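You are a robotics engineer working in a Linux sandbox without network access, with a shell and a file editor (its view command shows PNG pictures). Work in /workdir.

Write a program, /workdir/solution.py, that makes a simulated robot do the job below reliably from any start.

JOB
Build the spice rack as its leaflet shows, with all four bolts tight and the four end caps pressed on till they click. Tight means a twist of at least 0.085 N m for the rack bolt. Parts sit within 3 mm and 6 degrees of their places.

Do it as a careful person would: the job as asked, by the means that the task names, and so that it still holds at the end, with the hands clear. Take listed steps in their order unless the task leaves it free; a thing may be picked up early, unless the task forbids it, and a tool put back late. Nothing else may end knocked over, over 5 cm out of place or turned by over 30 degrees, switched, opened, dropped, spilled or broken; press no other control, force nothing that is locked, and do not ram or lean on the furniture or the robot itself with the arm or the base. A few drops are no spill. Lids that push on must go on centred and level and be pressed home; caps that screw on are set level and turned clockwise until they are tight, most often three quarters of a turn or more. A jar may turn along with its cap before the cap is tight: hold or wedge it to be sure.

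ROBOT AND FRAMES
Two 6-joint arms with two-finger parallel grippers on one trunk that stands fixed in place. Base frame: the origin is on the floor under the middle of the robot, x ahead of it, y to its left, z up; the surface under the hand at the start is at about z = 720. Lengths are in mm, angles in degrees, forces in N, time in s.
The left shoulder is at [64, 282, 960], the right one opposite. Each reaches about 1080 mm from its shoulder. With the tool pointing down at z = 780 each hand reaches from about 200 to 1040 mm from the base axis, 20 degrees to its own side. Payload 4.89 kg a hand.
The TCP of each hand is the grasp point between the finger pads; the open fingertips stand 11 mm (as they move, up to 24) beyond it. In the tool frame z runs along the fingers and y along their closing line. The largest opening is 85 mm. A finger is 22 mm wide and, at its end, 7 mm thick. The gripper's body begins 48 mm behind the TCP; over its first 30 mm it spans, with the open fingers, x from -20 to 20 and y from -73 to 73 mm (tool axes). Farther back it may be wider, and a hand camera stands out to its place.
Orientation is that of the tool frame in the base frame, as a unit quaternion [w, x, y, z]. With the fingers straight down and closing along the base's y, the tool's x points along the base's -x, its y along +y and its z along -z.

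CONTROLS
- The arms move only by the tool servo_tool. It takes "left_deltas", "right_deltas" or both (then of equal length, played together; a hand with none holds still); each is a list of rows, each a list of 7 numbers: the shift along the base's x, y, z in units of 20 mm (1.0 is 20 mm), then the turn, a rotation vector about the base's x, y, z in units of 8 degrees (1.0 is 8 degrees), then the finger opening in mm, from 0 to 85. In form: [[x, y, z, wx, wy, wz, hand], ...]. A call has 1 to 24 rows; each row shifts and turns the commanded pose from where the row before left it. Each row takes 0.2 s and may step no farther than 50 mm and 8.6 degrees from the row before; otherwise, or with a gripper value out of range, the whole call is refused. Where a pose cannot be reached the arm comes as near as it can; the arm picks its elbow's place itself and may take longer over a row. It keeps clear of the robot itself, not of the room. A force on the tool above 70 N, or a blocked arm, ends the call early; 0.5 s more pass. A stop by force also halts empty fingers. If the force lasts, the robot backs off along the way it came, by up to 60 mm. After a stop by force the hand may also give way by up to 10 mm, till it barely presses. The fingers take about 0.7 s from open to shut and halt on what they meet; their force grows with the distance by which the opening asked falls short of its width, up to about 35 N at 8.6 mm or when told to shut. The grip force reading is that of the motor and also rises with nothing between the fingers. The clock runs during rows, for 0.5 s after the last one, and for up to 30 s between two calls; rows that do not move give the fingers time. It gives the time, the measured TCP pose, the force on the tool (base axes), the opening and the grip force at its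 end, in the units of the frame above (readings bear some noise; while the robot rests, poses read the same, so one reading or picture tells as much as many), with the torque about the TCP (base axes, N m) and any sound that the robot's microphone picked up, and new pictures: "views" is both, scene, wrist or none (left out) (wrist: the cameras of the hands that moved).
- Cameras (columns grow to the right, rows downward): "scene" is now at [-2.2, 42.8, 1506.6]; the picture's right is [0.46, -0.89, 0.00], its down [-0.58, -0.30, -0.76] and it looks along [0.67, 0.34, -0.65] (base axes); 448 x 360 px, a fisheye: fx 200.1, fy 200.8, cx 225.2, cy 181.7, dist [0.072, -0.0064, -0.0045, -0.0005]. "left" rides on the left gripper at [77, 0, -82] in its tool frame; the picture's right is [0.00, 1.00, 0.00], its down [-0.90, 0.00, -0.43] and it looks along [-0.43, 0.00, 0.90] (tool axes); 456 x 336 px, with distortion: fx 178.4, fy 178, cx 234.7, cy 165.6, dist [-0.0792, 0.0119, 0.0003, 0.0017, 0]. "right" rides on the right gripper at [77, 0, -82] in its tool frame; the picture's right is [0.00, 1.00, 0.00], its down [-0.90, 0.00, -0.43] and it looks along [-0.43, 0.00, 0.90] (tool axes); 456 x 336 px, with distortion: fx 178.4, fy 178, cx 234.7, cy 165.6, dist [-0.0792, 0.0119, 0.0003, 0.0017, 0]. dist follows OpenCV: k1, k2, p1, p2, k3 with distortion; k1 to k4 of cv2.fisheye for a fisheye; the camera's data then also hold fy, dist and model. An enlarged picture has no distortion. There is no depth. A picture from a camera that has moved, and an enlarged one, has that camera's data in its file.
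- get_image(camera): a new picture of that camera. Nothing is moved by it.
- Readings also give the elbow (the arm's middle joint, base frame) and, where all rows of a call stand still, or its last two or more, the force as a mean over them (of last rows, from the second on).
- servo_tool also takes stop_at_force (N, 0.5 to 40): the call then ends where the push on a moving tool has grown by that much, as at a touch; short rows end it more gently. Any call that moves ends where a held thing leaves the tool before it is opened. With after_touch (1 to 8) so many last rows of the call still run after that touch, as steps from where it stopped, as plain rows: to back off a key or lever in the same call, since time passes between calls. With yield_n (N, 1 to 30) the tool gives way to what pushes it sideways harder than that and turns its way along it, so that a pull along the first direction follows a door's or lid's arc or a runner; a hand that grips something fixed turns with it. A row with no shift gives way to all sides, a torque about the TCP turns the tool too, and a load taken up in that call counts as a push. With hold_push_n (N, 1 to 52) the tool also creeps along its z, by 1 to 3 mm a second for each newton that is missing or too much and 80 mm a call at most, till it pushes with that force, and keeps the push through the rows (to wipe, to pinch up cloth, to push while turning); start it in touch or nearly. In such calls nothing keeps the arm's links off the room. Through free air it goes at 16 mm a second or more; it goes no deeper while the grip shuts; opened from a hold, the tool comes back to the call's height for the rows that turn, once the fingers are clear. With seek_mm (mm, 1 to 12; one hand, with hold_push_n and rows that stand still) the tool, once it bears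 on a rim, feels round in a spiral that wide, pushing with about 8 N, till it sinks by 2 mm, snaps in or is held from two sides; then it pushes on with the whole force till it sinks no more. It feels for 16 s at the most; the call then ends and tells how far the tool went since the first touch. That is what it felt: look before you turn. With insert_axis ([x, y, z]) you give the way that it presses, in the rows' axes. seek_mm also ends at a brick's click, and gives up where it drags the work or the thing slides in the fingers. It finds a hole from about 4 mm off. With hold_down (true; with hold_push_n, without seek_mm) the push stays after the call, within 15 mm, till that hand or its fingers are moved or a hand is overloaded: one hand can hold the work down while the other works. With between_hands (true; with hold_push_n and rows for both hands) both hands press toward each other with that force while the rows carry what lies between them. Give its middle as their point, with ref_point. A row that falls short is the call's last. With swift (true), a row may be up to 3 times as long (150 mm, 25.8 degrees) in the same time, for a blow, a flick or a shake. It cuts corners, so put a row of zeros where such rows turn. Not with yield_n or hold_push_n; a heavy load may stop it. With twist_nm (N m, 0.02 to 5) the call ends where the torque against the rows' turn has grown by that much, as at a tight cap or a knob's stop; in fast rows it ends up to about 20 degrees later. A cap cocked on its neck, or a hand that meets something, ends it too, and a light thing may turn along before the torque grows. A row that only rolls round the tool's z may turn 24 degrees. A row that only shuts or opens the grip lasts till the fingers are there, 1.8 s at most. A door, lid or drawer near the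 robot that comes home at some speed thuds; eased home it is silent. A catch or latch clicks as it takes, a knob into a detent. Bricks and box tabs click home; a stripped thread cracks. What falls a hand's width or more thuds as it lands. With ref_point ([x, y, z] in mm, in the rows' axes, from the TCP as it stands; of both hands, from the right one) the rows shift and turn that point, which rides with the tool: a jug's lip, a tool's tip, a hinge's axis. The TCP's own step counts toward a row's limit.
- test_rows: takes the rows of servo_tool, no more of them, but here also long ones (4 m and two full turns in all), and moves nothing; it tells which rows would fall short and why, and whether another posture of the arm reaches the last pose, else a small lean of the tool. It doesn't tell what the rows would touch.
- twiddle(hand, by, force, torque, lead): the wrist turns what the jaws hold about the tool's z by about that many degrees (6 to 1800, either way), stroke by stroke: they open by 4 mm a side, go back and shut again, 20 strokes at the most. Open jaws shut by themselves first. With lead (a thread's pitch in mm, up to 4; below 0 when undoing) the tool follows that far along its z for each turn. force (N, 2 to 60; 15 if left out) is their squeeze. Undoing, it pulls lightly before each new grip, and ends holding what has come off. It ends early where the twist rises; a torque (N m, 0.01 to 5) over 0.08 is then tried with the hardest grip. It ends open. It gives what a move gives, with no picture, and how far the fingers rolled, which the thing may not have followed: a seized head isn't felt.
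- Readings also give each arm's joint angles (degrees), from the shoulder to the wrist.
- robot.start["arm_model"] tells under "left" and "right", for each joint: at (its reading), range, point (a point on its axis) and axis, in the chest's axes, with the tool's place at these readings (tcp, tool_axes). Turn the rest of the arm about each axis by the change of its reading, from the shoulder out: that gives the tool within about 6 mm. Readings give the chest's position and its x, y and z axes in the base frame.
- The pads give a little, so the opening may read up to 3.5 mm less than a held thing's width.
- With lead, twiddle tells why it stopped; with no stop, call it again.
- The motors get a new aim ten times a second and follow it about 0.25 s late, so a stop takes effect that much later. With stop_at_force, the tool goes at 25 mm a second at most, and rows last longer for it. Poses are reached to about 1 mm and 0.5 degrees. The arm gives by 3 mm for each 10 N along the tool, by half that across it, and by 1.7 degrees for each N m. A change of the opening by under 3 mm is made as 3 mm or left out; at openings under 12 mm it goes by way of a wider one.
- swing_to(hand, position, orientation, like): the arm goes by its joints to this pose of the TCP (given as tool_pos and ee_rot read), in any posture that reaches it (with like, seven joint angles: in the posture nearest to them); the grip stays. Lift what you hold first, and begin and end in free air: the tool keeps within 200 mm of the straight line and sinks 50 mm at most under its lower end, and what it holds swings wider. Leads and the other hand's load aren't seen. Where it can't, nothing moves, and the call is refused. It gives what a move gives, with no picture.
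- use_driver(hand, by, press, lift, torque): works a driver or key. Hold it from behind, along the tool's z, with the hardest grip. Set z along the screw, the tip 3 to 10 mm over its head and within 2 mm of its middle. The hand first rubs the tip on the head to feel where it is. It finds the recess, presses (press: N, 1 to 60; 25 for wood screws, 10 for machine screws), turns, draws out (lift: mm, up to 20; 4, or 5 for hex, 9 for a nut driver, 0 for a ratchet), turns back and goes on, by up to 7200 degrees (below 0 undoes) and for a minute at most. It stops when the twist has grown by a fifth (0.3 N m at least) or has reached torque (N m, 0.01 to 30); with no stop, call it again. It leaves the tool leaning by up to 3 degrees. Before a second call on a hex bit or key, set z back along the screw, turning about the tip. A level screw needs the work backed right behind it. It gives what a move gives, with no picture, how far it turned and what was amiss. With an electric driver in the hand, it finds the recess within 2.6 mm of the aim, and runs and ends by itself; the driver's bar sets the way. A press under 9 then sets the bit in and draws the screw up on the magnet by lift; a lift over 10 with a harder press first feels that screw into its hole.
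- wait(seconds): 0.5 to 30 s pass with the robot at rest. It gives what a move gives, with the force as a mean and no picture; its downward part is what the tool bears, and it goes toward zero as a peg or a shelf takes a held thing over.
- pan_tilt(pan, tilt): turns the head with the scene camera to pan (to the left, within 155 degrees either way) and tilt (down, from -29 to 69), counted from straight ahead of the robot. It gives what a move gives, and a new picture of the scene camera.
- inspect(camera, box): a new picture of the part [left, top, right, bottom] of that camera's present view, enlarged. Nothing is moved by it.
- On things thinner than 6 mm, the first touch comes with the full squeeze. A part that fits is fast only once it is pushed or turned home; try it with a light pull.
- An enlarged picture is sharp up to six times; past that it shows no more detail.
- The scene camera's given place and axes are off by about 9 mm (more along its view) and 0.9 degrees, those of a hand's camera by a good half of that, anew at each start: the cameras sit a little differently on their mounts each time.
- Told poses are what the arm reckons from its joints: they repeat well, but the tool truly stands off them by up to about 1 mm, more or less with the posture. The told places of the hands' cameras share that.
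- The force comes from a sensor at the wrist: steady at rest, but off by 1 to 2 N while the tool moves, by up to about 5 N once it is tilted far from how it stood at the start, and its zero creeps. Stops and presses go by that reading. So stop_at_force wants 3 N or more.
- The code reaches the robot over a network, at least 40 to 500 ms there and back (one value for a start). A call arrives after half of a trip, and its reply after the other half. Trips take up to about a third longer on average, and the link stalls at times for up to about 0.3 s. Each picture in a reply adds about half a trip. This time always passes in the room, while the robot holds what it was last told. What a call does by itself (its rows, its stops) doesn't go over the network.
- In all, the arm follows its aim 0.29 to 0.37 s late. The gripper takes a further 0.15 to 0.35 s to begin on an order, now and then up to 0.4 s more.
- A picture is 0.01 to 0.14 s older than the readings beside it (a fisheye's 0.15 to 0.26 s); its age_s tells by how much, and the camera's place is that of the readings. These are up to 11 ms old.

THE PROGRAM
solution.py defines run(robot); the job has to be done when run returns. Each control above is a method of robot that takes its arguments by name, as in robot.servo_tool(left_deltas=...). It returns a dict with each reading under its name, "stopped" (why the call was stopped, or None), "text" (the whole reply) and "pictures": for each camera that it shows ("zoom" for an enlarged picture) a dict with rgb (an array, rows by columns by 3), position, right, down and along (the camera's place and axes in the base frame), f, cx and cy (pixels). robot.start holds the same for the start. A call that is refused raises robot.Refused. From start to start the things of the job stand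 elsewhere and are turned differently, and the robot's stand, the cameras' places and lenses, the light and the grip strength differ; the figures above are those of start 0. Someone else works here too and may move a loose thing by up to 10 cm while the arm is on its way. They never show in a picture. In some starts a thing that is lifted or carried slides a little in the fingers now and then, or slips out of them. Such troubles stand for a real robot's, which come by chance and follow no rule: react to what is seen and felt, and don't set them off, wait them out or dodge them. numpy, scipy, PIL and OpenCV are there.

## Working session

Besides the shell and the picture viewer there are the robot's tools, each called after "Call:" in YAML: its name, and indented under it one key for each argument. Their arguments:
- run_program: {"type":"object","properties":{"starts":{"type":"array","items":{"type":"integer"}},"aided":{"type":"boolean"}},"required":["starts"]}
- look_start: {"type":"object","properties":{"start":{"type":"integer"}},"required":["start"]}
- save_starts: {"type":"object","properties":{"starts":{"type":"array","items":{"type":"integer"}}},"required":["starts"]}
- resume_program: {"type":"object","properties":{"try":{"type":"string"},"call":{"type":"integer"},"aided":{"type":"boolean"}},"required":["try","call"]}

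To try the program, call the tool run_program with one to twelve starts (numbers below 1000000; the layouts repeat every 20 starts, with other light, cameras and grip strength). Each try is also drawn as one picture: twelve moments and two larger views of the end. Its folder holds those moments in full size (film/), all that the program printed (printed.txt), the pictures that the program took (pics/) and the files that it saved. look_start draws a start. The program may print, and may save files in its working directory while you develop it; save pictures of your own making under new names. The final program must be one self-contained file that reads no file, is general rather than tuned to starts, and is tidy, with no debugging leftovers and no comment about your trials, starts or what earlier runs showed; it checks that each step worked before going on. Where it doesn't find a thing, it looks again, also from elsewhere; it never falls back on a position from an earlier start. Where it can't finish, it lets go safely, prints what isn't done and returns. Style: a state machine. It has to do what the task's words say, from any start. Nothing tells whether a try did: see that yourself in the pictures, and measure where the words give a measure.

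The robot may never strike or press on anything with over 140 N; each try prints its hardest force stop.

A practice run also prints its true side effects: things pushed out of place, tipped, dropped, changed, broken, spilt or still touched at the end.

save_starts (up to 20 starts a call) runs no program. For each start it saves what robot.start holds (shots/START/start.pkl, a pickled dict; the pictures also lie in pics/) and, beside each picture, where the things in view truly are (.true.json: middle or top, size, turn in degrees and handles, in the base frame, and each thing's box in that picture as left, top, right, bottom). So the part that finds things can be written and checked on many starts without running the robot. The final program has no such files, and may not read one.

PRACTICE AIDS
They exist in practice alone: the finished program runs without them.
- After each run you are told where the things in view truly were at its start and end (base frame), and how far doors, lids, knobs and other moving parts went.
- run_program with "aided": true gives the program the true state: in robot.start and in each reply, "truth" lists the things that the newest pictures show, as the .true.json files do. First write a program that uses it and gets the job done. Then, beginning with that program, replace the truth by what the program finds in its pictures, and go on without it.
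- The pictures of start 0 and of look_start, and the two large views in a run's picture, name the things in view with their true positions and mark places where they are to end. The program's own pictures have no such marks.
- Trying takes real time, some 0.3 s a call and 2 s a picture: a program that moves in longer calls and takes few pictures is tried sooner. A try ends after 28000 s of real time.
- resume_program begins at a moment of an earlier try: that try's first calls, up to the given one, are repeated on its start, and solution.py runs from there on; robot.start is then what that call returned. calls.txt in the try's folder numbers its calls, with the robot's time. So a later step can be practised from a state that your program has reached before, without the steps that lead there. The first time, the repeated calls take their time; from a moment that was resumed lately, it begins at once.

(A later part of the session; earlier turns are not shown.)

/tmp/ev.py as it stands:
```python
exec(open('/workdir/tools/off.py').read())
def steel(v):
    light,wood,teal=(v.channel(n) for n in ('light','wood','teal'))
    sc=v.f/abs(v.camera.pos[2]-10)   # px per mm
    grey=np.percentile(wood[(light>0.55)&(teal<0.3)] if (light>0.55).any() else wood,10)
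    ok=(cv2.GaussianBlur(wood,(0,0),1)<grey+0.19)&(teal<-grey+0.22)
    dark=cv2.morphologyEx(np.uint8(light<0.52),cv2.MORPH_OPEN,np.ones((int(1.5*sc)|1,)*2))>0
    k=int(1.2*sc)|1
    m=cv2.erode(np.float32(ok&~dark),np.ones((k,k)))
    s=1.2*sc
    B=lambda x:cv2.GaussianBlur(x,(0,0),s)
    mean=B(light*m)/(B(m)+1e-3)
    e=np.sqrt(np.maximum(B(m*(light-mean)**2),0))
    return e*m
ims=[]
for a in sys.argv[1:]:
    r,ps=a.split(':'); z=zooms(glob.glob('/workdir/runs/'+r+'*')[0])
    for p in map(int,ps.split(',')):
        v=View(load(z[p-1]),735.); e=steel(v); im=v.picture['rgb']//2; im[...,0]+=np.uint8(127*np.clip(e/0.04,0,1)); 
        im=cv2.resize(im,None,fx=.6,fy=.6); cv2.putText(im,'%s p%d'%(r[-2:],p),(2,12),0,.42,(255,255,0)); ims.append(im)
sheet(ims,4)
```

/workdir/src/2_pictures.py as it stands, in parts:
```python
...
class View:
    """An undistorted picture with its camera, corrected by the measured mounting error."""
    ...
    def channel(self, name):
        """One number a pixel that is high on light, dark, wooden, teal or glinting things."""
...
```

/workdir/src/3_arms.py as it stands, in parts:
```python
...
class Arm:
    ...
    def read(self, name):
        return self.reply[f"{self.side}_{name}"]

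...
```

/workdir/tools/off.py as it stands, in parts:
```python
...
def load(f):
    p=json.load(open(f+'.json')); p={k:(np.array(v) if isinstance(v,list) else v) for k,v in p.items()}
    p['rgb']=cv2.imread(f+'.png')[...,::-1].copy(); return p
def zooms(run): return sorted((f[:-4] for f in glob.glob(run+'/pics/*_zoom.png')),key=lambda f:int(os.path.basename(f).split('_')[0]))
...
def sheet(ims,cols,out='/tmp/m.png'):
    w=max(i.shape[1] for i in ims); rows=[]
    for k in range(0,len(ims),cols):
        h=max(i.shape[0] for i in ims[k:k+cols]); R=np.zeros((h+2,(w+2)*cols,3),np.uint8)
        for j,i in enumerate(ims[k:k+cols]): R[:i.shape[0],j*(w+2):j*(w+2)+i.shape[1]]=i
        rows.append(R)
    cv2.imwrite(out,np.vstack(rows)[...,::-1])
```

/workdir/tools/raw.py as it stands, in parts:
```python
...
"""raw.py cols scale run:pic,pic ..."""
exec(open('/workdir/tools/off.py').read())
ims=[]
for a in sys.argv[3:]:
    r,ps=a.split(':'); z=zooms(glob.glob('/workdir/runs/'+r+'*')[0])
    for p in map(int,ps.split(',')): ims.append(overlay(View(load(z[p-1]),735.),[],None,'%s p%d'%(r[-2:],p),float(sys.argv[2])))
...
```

View /tmp/m.png

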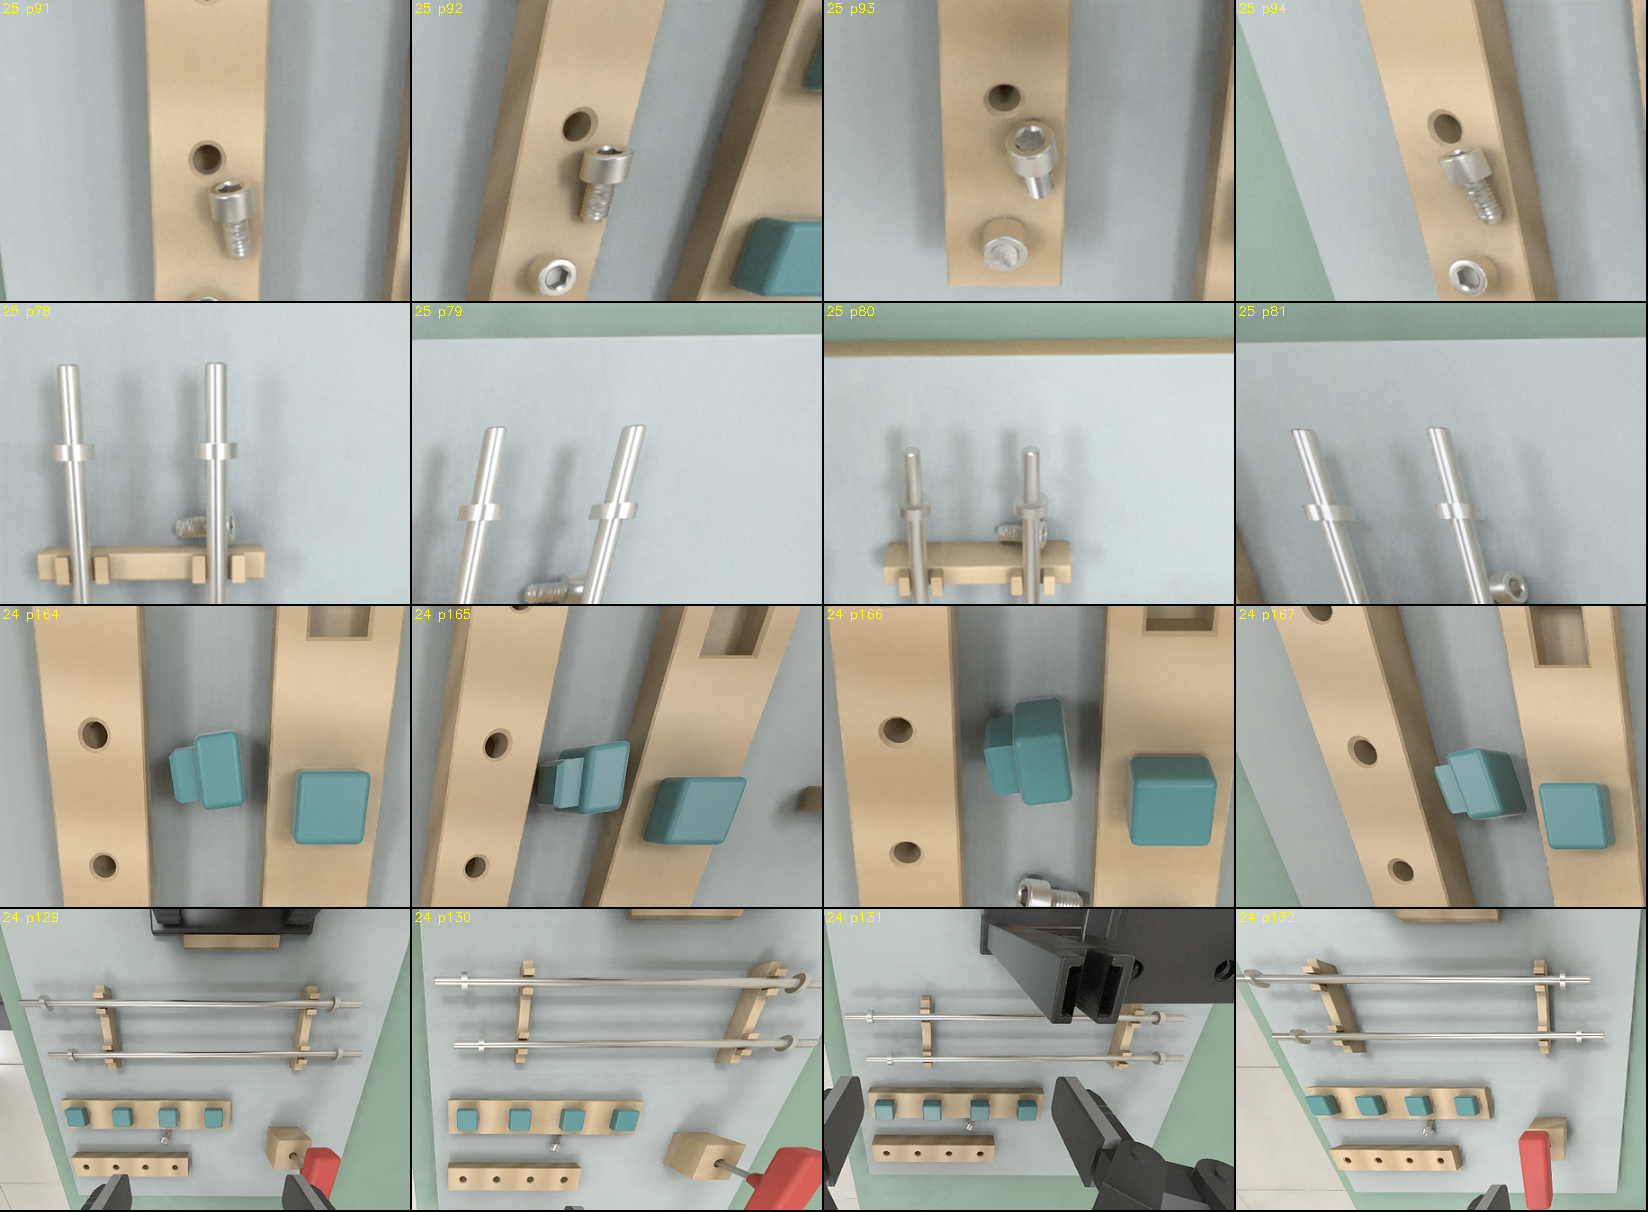

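```bash
cd /workdir && for r in 22 25 28 39; do echo == $r; grep -E "DROP|pattern p[0-9]+ r70|examine|TROUBLE|GAVE" runs/031_start$r/log.txt | cut -c1-170 | head -24; done; grep -h "mount" runs/031*/log.txt | wc -l; ls runs/031_start22
```

```text
== 22
 377 #192 DROP bolt row 3 of 21 [ 600.09 -234.61  239.71]
 379 #193 TROUBLE in carry dropped on purpose
 410 #208   examine p57 False {1: '1.06/0.44', 2: '1.01/0.54'} [ 600.09 -234.61   22.  ] cpu 15
 418 #210       pattern p58 r70 0.90[ 638. -234.] 0.52[ 601. -235.] 0.47[ 611. -174.]
 418 #210       pattern p58 r70 0.66[ 678. -235.] 0.65[ 633. -235.] 0.62[ 637. -163.]
 418 #210       pattern p58 r70 0.85[ 636. -235.] 0.84[ 600. -235.] 0.70[ 670. -234.]
 432 #218   examine p62 False {0: '0.18/0.14', 1: '1.03/0.49', 2: '1.01/0.53'} [ 600.09 -234.61    6.  ] cpu 20
 447 #224   examine p65 True {0: '0.72/0.39', 1: '1.53/0.95', 2: '1.12/0.75'} [ 639.99 -162.48   16.6 ] h-174.59 rest 1 tilt 77.0 T-d [-0.8 -0.3  0.3] yaw -171.0 tilt 77 
 508 #251   examine p72 True {1: '1.23/0.90', 2: '1.00/0.73'} [ 762.74 -233.44    6.2 ] h-22.98 rest 1 tilt 77.0 T-d [-1.  -1.2 -0.3] yaw -20.0 tilt 77 cpu 31
 620 #303 DROP bolt row 13 of 20 [718.3  150.29 240.21]
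 622 #304 TROUBLE in carry dropped on purpose
 652 #319   examine p87 False {0: '0.21/0.14', 1: '1.05/0.44', 2: '0.96/0.54'} [ 635.39 -234.78   22.  ] cpu 38
 660 #321       pattern p88 r70 0.92[ 673. -234.] 0.54[ 635. -235.] 0.47[ 600. -235.]
 660 #321       pattern p88 r70 0.73[ 697. -178.] 0.66[ 714. -235.] 0.64[ 668. -235.]
 660 #321       pattern p88 r70 0.85[ 671. -234.] 0.83[ 635. -234.] 0.82[ 600. -234.]
 673 #329   examine p92 False {0: '0.19/0.15', 1: '1.03/0.49', 2: '1.00/0.53'} [ 635.39 -233.78    6.  ] cpu 43
 692 #337   examine p96 False {0: '0.15/0.12', 1: '1.06/0.44', 2: '1.00/0.52'} [ 600.39 -233.78    6.  ] cpu 48
 701 #339   examine p97 False {} [ 697.01 -177.9    12.2 ] cpu 48
 704 #341   examine p98 False {} [ 692.52 -189.39   12.2 ] cpu 50
 716 #344       pattern p99 r70 0.46[704. 289.] 0.39[726. 267.] 0.33[692. 226.]
 716 #344       pattern p99 r70 0.59[699. 261.] 0.58[761. 210.] 0.58[679. 295.]
 716 #344       pattern p99 r70 0.54[765. 292.] 0.53[685. 294.] 0.51[764. 216.]
 724 #350   examine p102 False {1: '0.87/0.63'} [699.21 261.24  12.2 ] cpu 55
 733 #354   examine p104 False {1: '1.13/0.61', 2: '0.91/0.43'} [760.99 210.23  12.2 ] cpu 57
== 25
 399 #196 DROP bolt row 7 of 21 [ 641.68 -180.49  241.8 ]
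 402 #197 TROUBLE in carry dropped on purpose
 432 #212   examine p57 False {0: '0.16/0.12', 1: '1.02/0.54', 2: '0.89/0.50'} [ 599.69 -335.51   22.  ] cpu 15
 441 #214       pattern p58 r70 0.90[ 638. -336.] 0.54[ 601. -336.] 0.47[ 611. -276.]
 441 #214       pattern p58 r70 0.69[ 647. -280.] 0.62[ 678. -336.] 0.61[ 597. -336.]
 441 #214       pattern p58 r70 0.83[ 600. -336.] 0.77[ 636. -336.] 0.71[ 670. -336.]
 455 #222   examine p62 False {0: '0.16/0.15', 1: '0.96/0.47', 2: '0.93/0.51'} [ 599.69 -335.51    6.  ] cpu 20
 463 #224   examine p63 False {} [ 646.69 -279.79   12.2 ] cpu 20
 478 #232   examine p67 False {0: '0.16/0.13', 1: '1.02/0.49', 2: '0.93/0.51'} [ 603.81 -351.13   12.2 ] cpu 26
 486 #234   examine p68 False {} [ 591.81 -390.13   12.2 ] cpu 26
 490 #236   examine p69 False {} [ 610.69 -275.51   12.  ] cpu 26
 494 #238       pattern p70 r70 0.53[731. -57.] 0.36[ 660. -164.] 0.35[ 630. -164.]
 494 #238       pattern p70 r70 0.64[ 611. -173.] 0.63[ 613. -173.] 0.61[723. -80.]
 494 #238       pattern p70 r70 0.74[730. -58.] 0.58[ 707. -117.] 0.56[721. -76.]
 505 #246   examine p74 False {0: '0.39/0.26', 1: '1.16/0.60', 2: '0.99/0.60'} [730.03 -58.39   6.  ] cpu 32
 521 #252   examine p77 False {0: '0.23/0.17', 1: '0.93/0.60', 2: '0.59/0.35'} [ 611.31 -173.39   12.2 ] cpu 36
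 536 #260   examine p81 True {0: '0.30/0.23', 1: '1.00/0.63', 2: '1.26/0.87'} [ 640.48 -170.7     0.  ] h-90.51 rest 2 tilt 180.0 T-d [-0.5 -3.3 -4.5] yaw -36.0 tilt 77 c
 603 #294 DROP bolt row 4 of 20 [ 675.17 -296.64  241.1 ]
 606 #295 TROUBLE in carry dropped on purpose
 626 #307   examine p94 True {0: '0.65/0.46', 1: '1.32/0.81', 2: '0.97/0.63'} [ 682.23 -329.     20.2 ] h115.39 rest 1 tilt 77.0 T-d [8.2 3.6 1.7] yaw -40.0 tilt 77 cpu 4
 646 #312 TROUBLE in pick the fingers did not get hold of the bolt
 670 #325   examine p100 True {0: '0.61/0.49', 1: '1.29/0.81', 2: '0.97/0.60'} [ 682.25 -328.9    20.  ] h115.98 rest 1 tilt 77.0 T-d [8.2 3.5 1.9] yaw -40.0 tilt 77 cpu 
 693 #332 TROUBLE in pick the fingers did not get hold of the bolt
 717 #345   examine p106 True {0: '0.61/0.50', 1: '1.30/0.85', 2: '0.99/0.62'} [ 682.11 -328.76   20.03] h116.55 rest 1 tilt 77.0 T-d [8.3 3.5 1.9] yaw -40.0 tilt 77 cpu 
== 28
 388 #191 DROP bolt row 5 of 21 [ 524.29 -212.96  240.52]
 390 #192 TROUBLE in carry dropped on purpose
 414 #206   examine p57 False {0: '0.22/0.20', 1: '1.07/0.56', 2: '0.96/0.53'} [ 499.45 -285.31   22.  ] cpu 15
 423 #208       pattern p58 r70 0.89[ 536. -285.] 0.56[ 499. -285.] 0.46[ 510. -225.]
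 423 #208       pattern p58 r70 0.66[ 577. -286.] 0.65[ 548. -229.] 0.65[ 531. -285.]
 423 #208       pattern p58 r70 0.85[ 499. -285.] 0.84[ 535. -285.] 0.78[ 569. -285.]
 437 #216   examine p62 False {0: '0.23/0.19', 1: '1.03/0.51', 2: '1.01/0.54'} [ 499.45 -285.31    6.  ] cpu 21
 446 #218   examine p63 False {} [ 548.07 -229.43   12.2 ] cpu 21
 450 #220   examine p64 False {} [ 485.17 -238.31   12.2 ] cpu 23
 455 #222   examine p65 False {} [ 509.33 -240.92   12.2 ] cpu 24
 459 #224       pattern p66 r70 0.39[ 503. -198.] 0.39[ 522. -198.] 0.38[ 540. -153.]
 459 #224       pattern p66 r70 0.65[ 547. -161.] 0.65[ 548. -118.] 0.64[ 599. -119.]
 459 #224       pattern p66 r70 0.62[ 551. -161.] 0.60[ 551. -119.] 0.59[ 499. -161.]
 462 #226   examine p67 False {} [ 547.37 -161.44   12.2 ] cpu 26
 476 #234   examine p71 False {0: '0.45/0.34', 1: '1.27/0.77', 2: '1.34/0.85'} [ 547.53 -117.82   12.2 ] cpu 30
 489 #240   examine p74 False {1: '0.90/0.58', 2: '0.69/0.43'} [ 598.93 -119.45   12.2 ] cpu 35
 505 #248   examine p78 False {0: '0.27/0.23', 1: '0.96/0.59', 2: '0.65/0.40'} [ 522.93 -120.45   12.2 ] cpu 41
 518 #252   examine p80 False {0: '0.47/0.33', 1: '1.22/0.62', 2: '1.01/0.65'} [ 511.53 -164.05   12.2 ] cpu 43
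 535 #260   examine p84 True {0: '0.40/0.24', 1: '1.20/0.71', 2: '1.08/0.64'} [ 509.62 -212.42   12.91] h-7.69 rest 1 tilt 77.0 T-d [ 1.3  4.2 -2. ] yaw 153.0 tilt 131 cp
 557 #267 TROUBLE in pick the fingers did not get hold of the bolt
 582 #281   examine p91 True {1: '1.18/0.71', 0: '0.88/0.46', 2: '1.03/0.62'} [ 510.43 -212.39   13.37] h-3.31 rest 1 tilt 77.0 T-d [ 1.1  4.1 -2.5] yaw 153.0 tilt 131 cp
 600 #286 TROUBLE in pick the fingers did not get hold of the bolt
 626 #300   examine p98 True {1: '1.25/0.70', 0: '0.90/0.46', 2: '1.14/0.67'} [ 509.62 -212.57   13.34] h-7.42 rest 1 tilt 77.0 T-d [ 1.3  4.4 -2.4] yaw 153.0 tilt 131 cp
 714 #345 TROUBLE in insert the bolt does not go into its place
== 39
 381 #196 DROP bolt row 7 of 21 [ 650.67 -242.36  240.8 ]
 383 #197 TROUBLE in carry dropped on purpose
 406 #211   examine p57 False {0: '0.16/0.13', 1: '1.00/0.54', 2: '0.90/0.50'} [ 600.38 -385.19   22.  ] cpu 15
 414 #213       pattern p58 r70 0.92[ 637. -385.] 0.53[ 600. -385.] 0.47[ 610. -325.]
 414 #213       pattern p58 r70 0.68[ 646. -329.] 0.62[ 596. -386.] 0.61[ 678. -386.]
 414 #213       pattern p58 r70 0.85[ 600. -385.] 0.79[ 670. -385.] 0.78[ 635. -385.]
 428 #221   examine p62 False {0: '0.14/0.11', 1: '0.95/0.50', 2: '0.91/0.53'} [ 600.38 -385.19    6.  ] cpu 20
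 436 #223   examine p63 False {} [ 646.39 -329.47   12.2 ] cpu 20
 440 #225   examine p64 False {} [ 641.51 -439.8    12.2 ] cpu 20
 443 #227   examine p65 False {} [ 678.51 -439.8    12.2 ] cpu 20
 446 #229   examine p66 False {} [ 610.38 -325.19   12.  ] cpu 20
 450 #231       pattern p67 r70 0.55[ 730. -107.] 0.46[ 746. -101.] 0.42[ 746. -114.]
 450 #231       pattern p67 r70 0.66[ 655. -222.] 0.66[ 733. -130.] 0.65[ 619. -224.]
 450 #231       pattern p67 r70 0.75[ 729. -108.] 0.64[ 651. -222.] 0.58[ 616. -223.]
 452 #233   examine p68 False {} [ 729.02 -107.56    6.  ] cpu 22
 465 #241   examine p72 False {0: '0.30/0.22', 1: '1.28/0.78', 2: '1.31/0.83'} [ 655.14 -221.93   12.2 ] cpu 26
 480 #249   examine p76 False {0: '0.28/0.21', 1: '1.19/0.62', 2: '0.96/0.54'} [ 732.68 -129.72   12.2 ] cpu 32
 498 #257   examine p80 False {0: '0.26/0.21', 1: '0.90/0.55', 2: '0.58/0.41'} [ 619.3  -223.55   12.2 ] cpu 38
 515 #265   examine p84 False {1: '0.87/0.55', 2: '0.75/0.46'} [ 694.3  -222.55   12.2 ] cpu 44
 530 #271   examine p87 False {0: '0.20/0.18', 1: '0.89/0.54', 2: '0.67/0.47'} [ 694.74 -222.57   12.2 ] cpu 48
 537 #273       pattern p88 r70 0.92[ 638. -387.] 0.50[ 600. -386.] 0.47[ 611. -326.]
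 537 #273       pattern p88 r70 0.70[ 647. -330.] 0.63[ 571. -275.] 0.62[ 638. -384.]
 537 #273       pattern p88 r70 0.83[ 601. -385.] 0.81[ 637. -386.] 0.63[ 670. -386.]
 551 #281   examine p92 True {0: '0.31/0.19', 1: '1.19/0.93', 2: '0.93/0.63'} [ 570.25 -273.57    6.2 ] h-129.64 rest 1 tilt 77.0 T-d [-0.6  0.9 -0.3] yaw -142.0 tilt 77 
8
log.txt
pics
printed.txt
solution.py
```

```bash
cd /workdir && python3 /tmp/ev.py 031_start22:58,88,99,130 031_start25:58,70,81,94 031_start28:58,66,84,144 031_start39:58,67,88,131 028_start24:129,130,131,132
```

```text
(no output)
```

View /tmp/m.png

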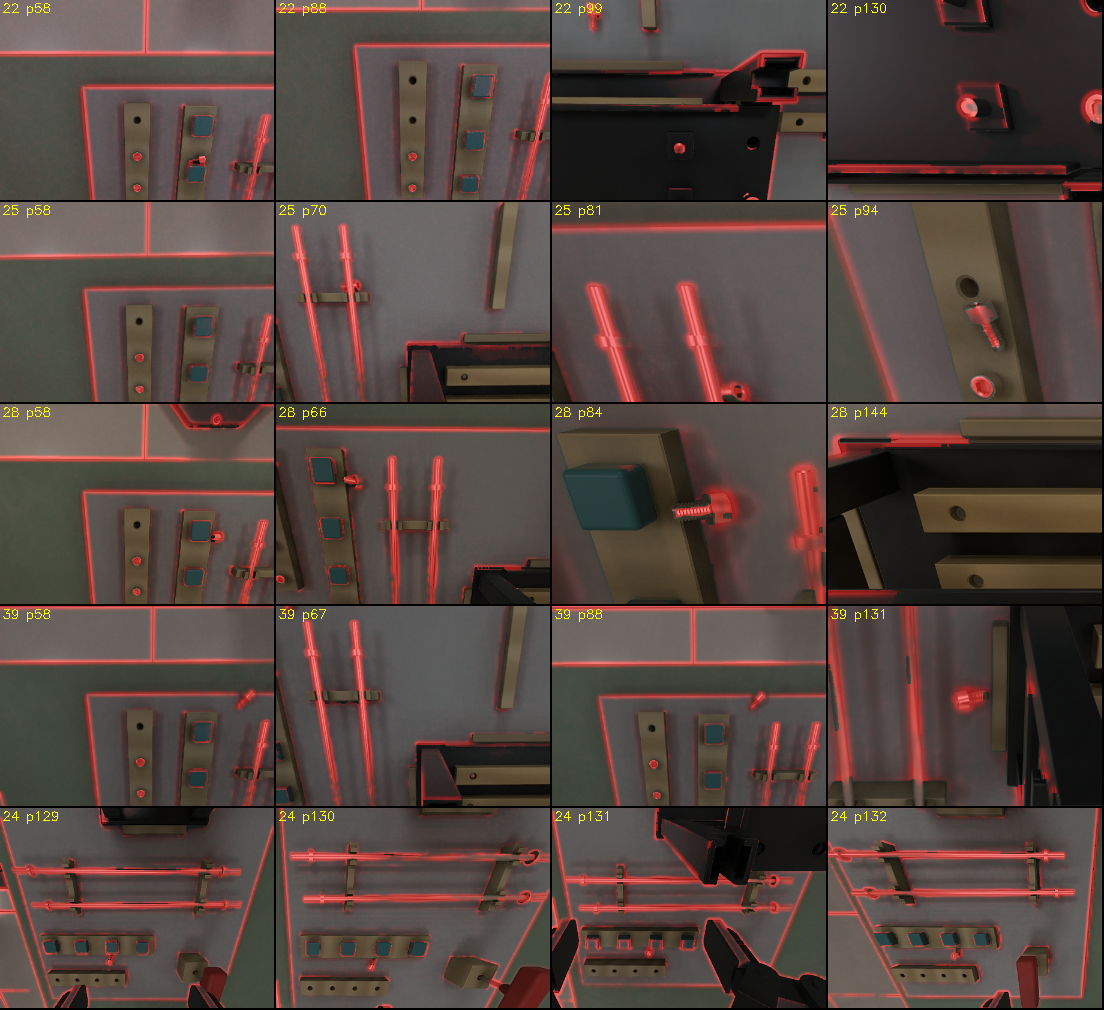

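```bash
cd /workdir && cat > /tmp/ev2.py <<'E'
exec(open('/workdir/tools/off.py').read())
def steel(v):
    light,wood,teal=(cv2.GaussianBlur(v.channel(n),(0,0),0.8) for n in ('light','wood','teal'))
    sc=v.f/abs(v.camera.pos[2]-10)   # px per mm
    grey=np.percentile(wood[(light>0.55)&(teal<0.3)] if (light>0.55).any() else wood,10)
    def box(mm): return np.ones((2*round(mm*sc/2)+1,)*2)
    dark=cv2.morphologyEx(np.uint8(light<0.52),cv2.MORPH_OPEN,box(1.5))>0
    m=cv2.erode(np.uint8((wood<grey+0.21)&(teal<-grey+0.22)&~dark),box(max(1.2,3/sc)))>0
    k=box(K)
    hi=cv2.morphologyEx(np.where(m,light,0),cv2.MORPH_CLOSE,k); lo=cv2.morphologyEx(np.where(m,light,2),cv2.MORPH_OPEN,k)
    return (hi-lo)*m
K=7
ims=[]
for a in sys.argv[1:]:
    r,ps=a.split(':'); z=zooms(glob.glob('/workdir/runs/'+r+'*')[0])
    for p in map(int,ps.split(',')):
        v=View(load(z[p-1]),735.); e=steel(v); im=v.picture['rgb']//2; im[...,0]+=np.uint8(127*np.clip((e-.04)/0.08,0,1)); 
        im=cv2.resize(im,None,fx=.7,fy=.7); cv2.putText(im,'%s p%d'%(r[-2:],p),(2,12),0,.42,(255,255,0)); ims.append(im)
sheet(ims,4)
E
python3 /tmp/ev2.py 031_start22:58,88,99,130 031_start25:58,70,81,94 031_start28:58,66,84,144 031_start39:58,67,88,131 028_start24:129,130,131,132
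```

```text
(no output)
```

View /tmp/m.png

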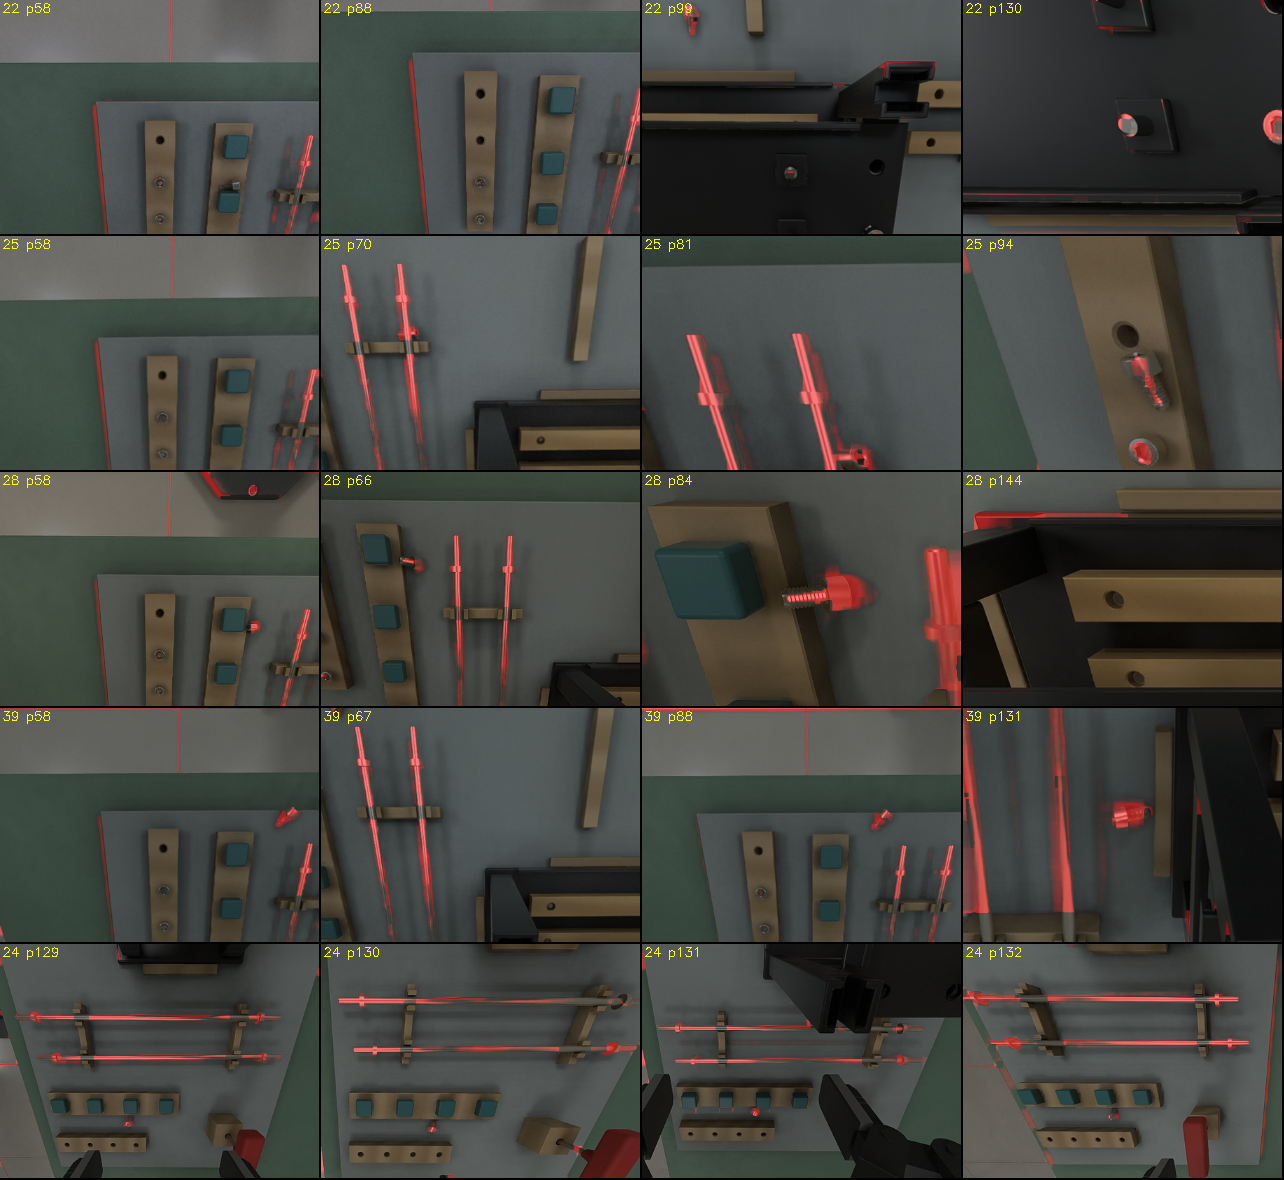

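```bash
cd /workdir && python3 - <<'E'
s=open('/tmp/ev2.py').read()
a=s.index("    dark="); b=s.index("K=7")
s=s[:a]+"""    M=lambda x,op,mm:cv2.morphologyEx(x,op,box(mm))
    e=np.maximum(M(light,cv2.MORPH_CLOSE,6)-M(light,cv2.MORPH_OPEN,6),0.6*M(wood,cv2.MORPH_BLACKHAT,11))
    m=(wood<grey+0.24)&(teal<-grey+0.2)&(light>0.5)
    return M(e*m,cv2.MORPH_OPEN,1.5)
"""+s[b:]
open('/tmp/ev3.py','w').write(s)
E
python3 /tmp/ev3.py 031_start22:58,88,99,130 031_start25:58,70,81,94 031_start28:58,66,84,144 031_start39:58,67,88,131 028_start24:129,130,131,132
```

```text
(no output)
```

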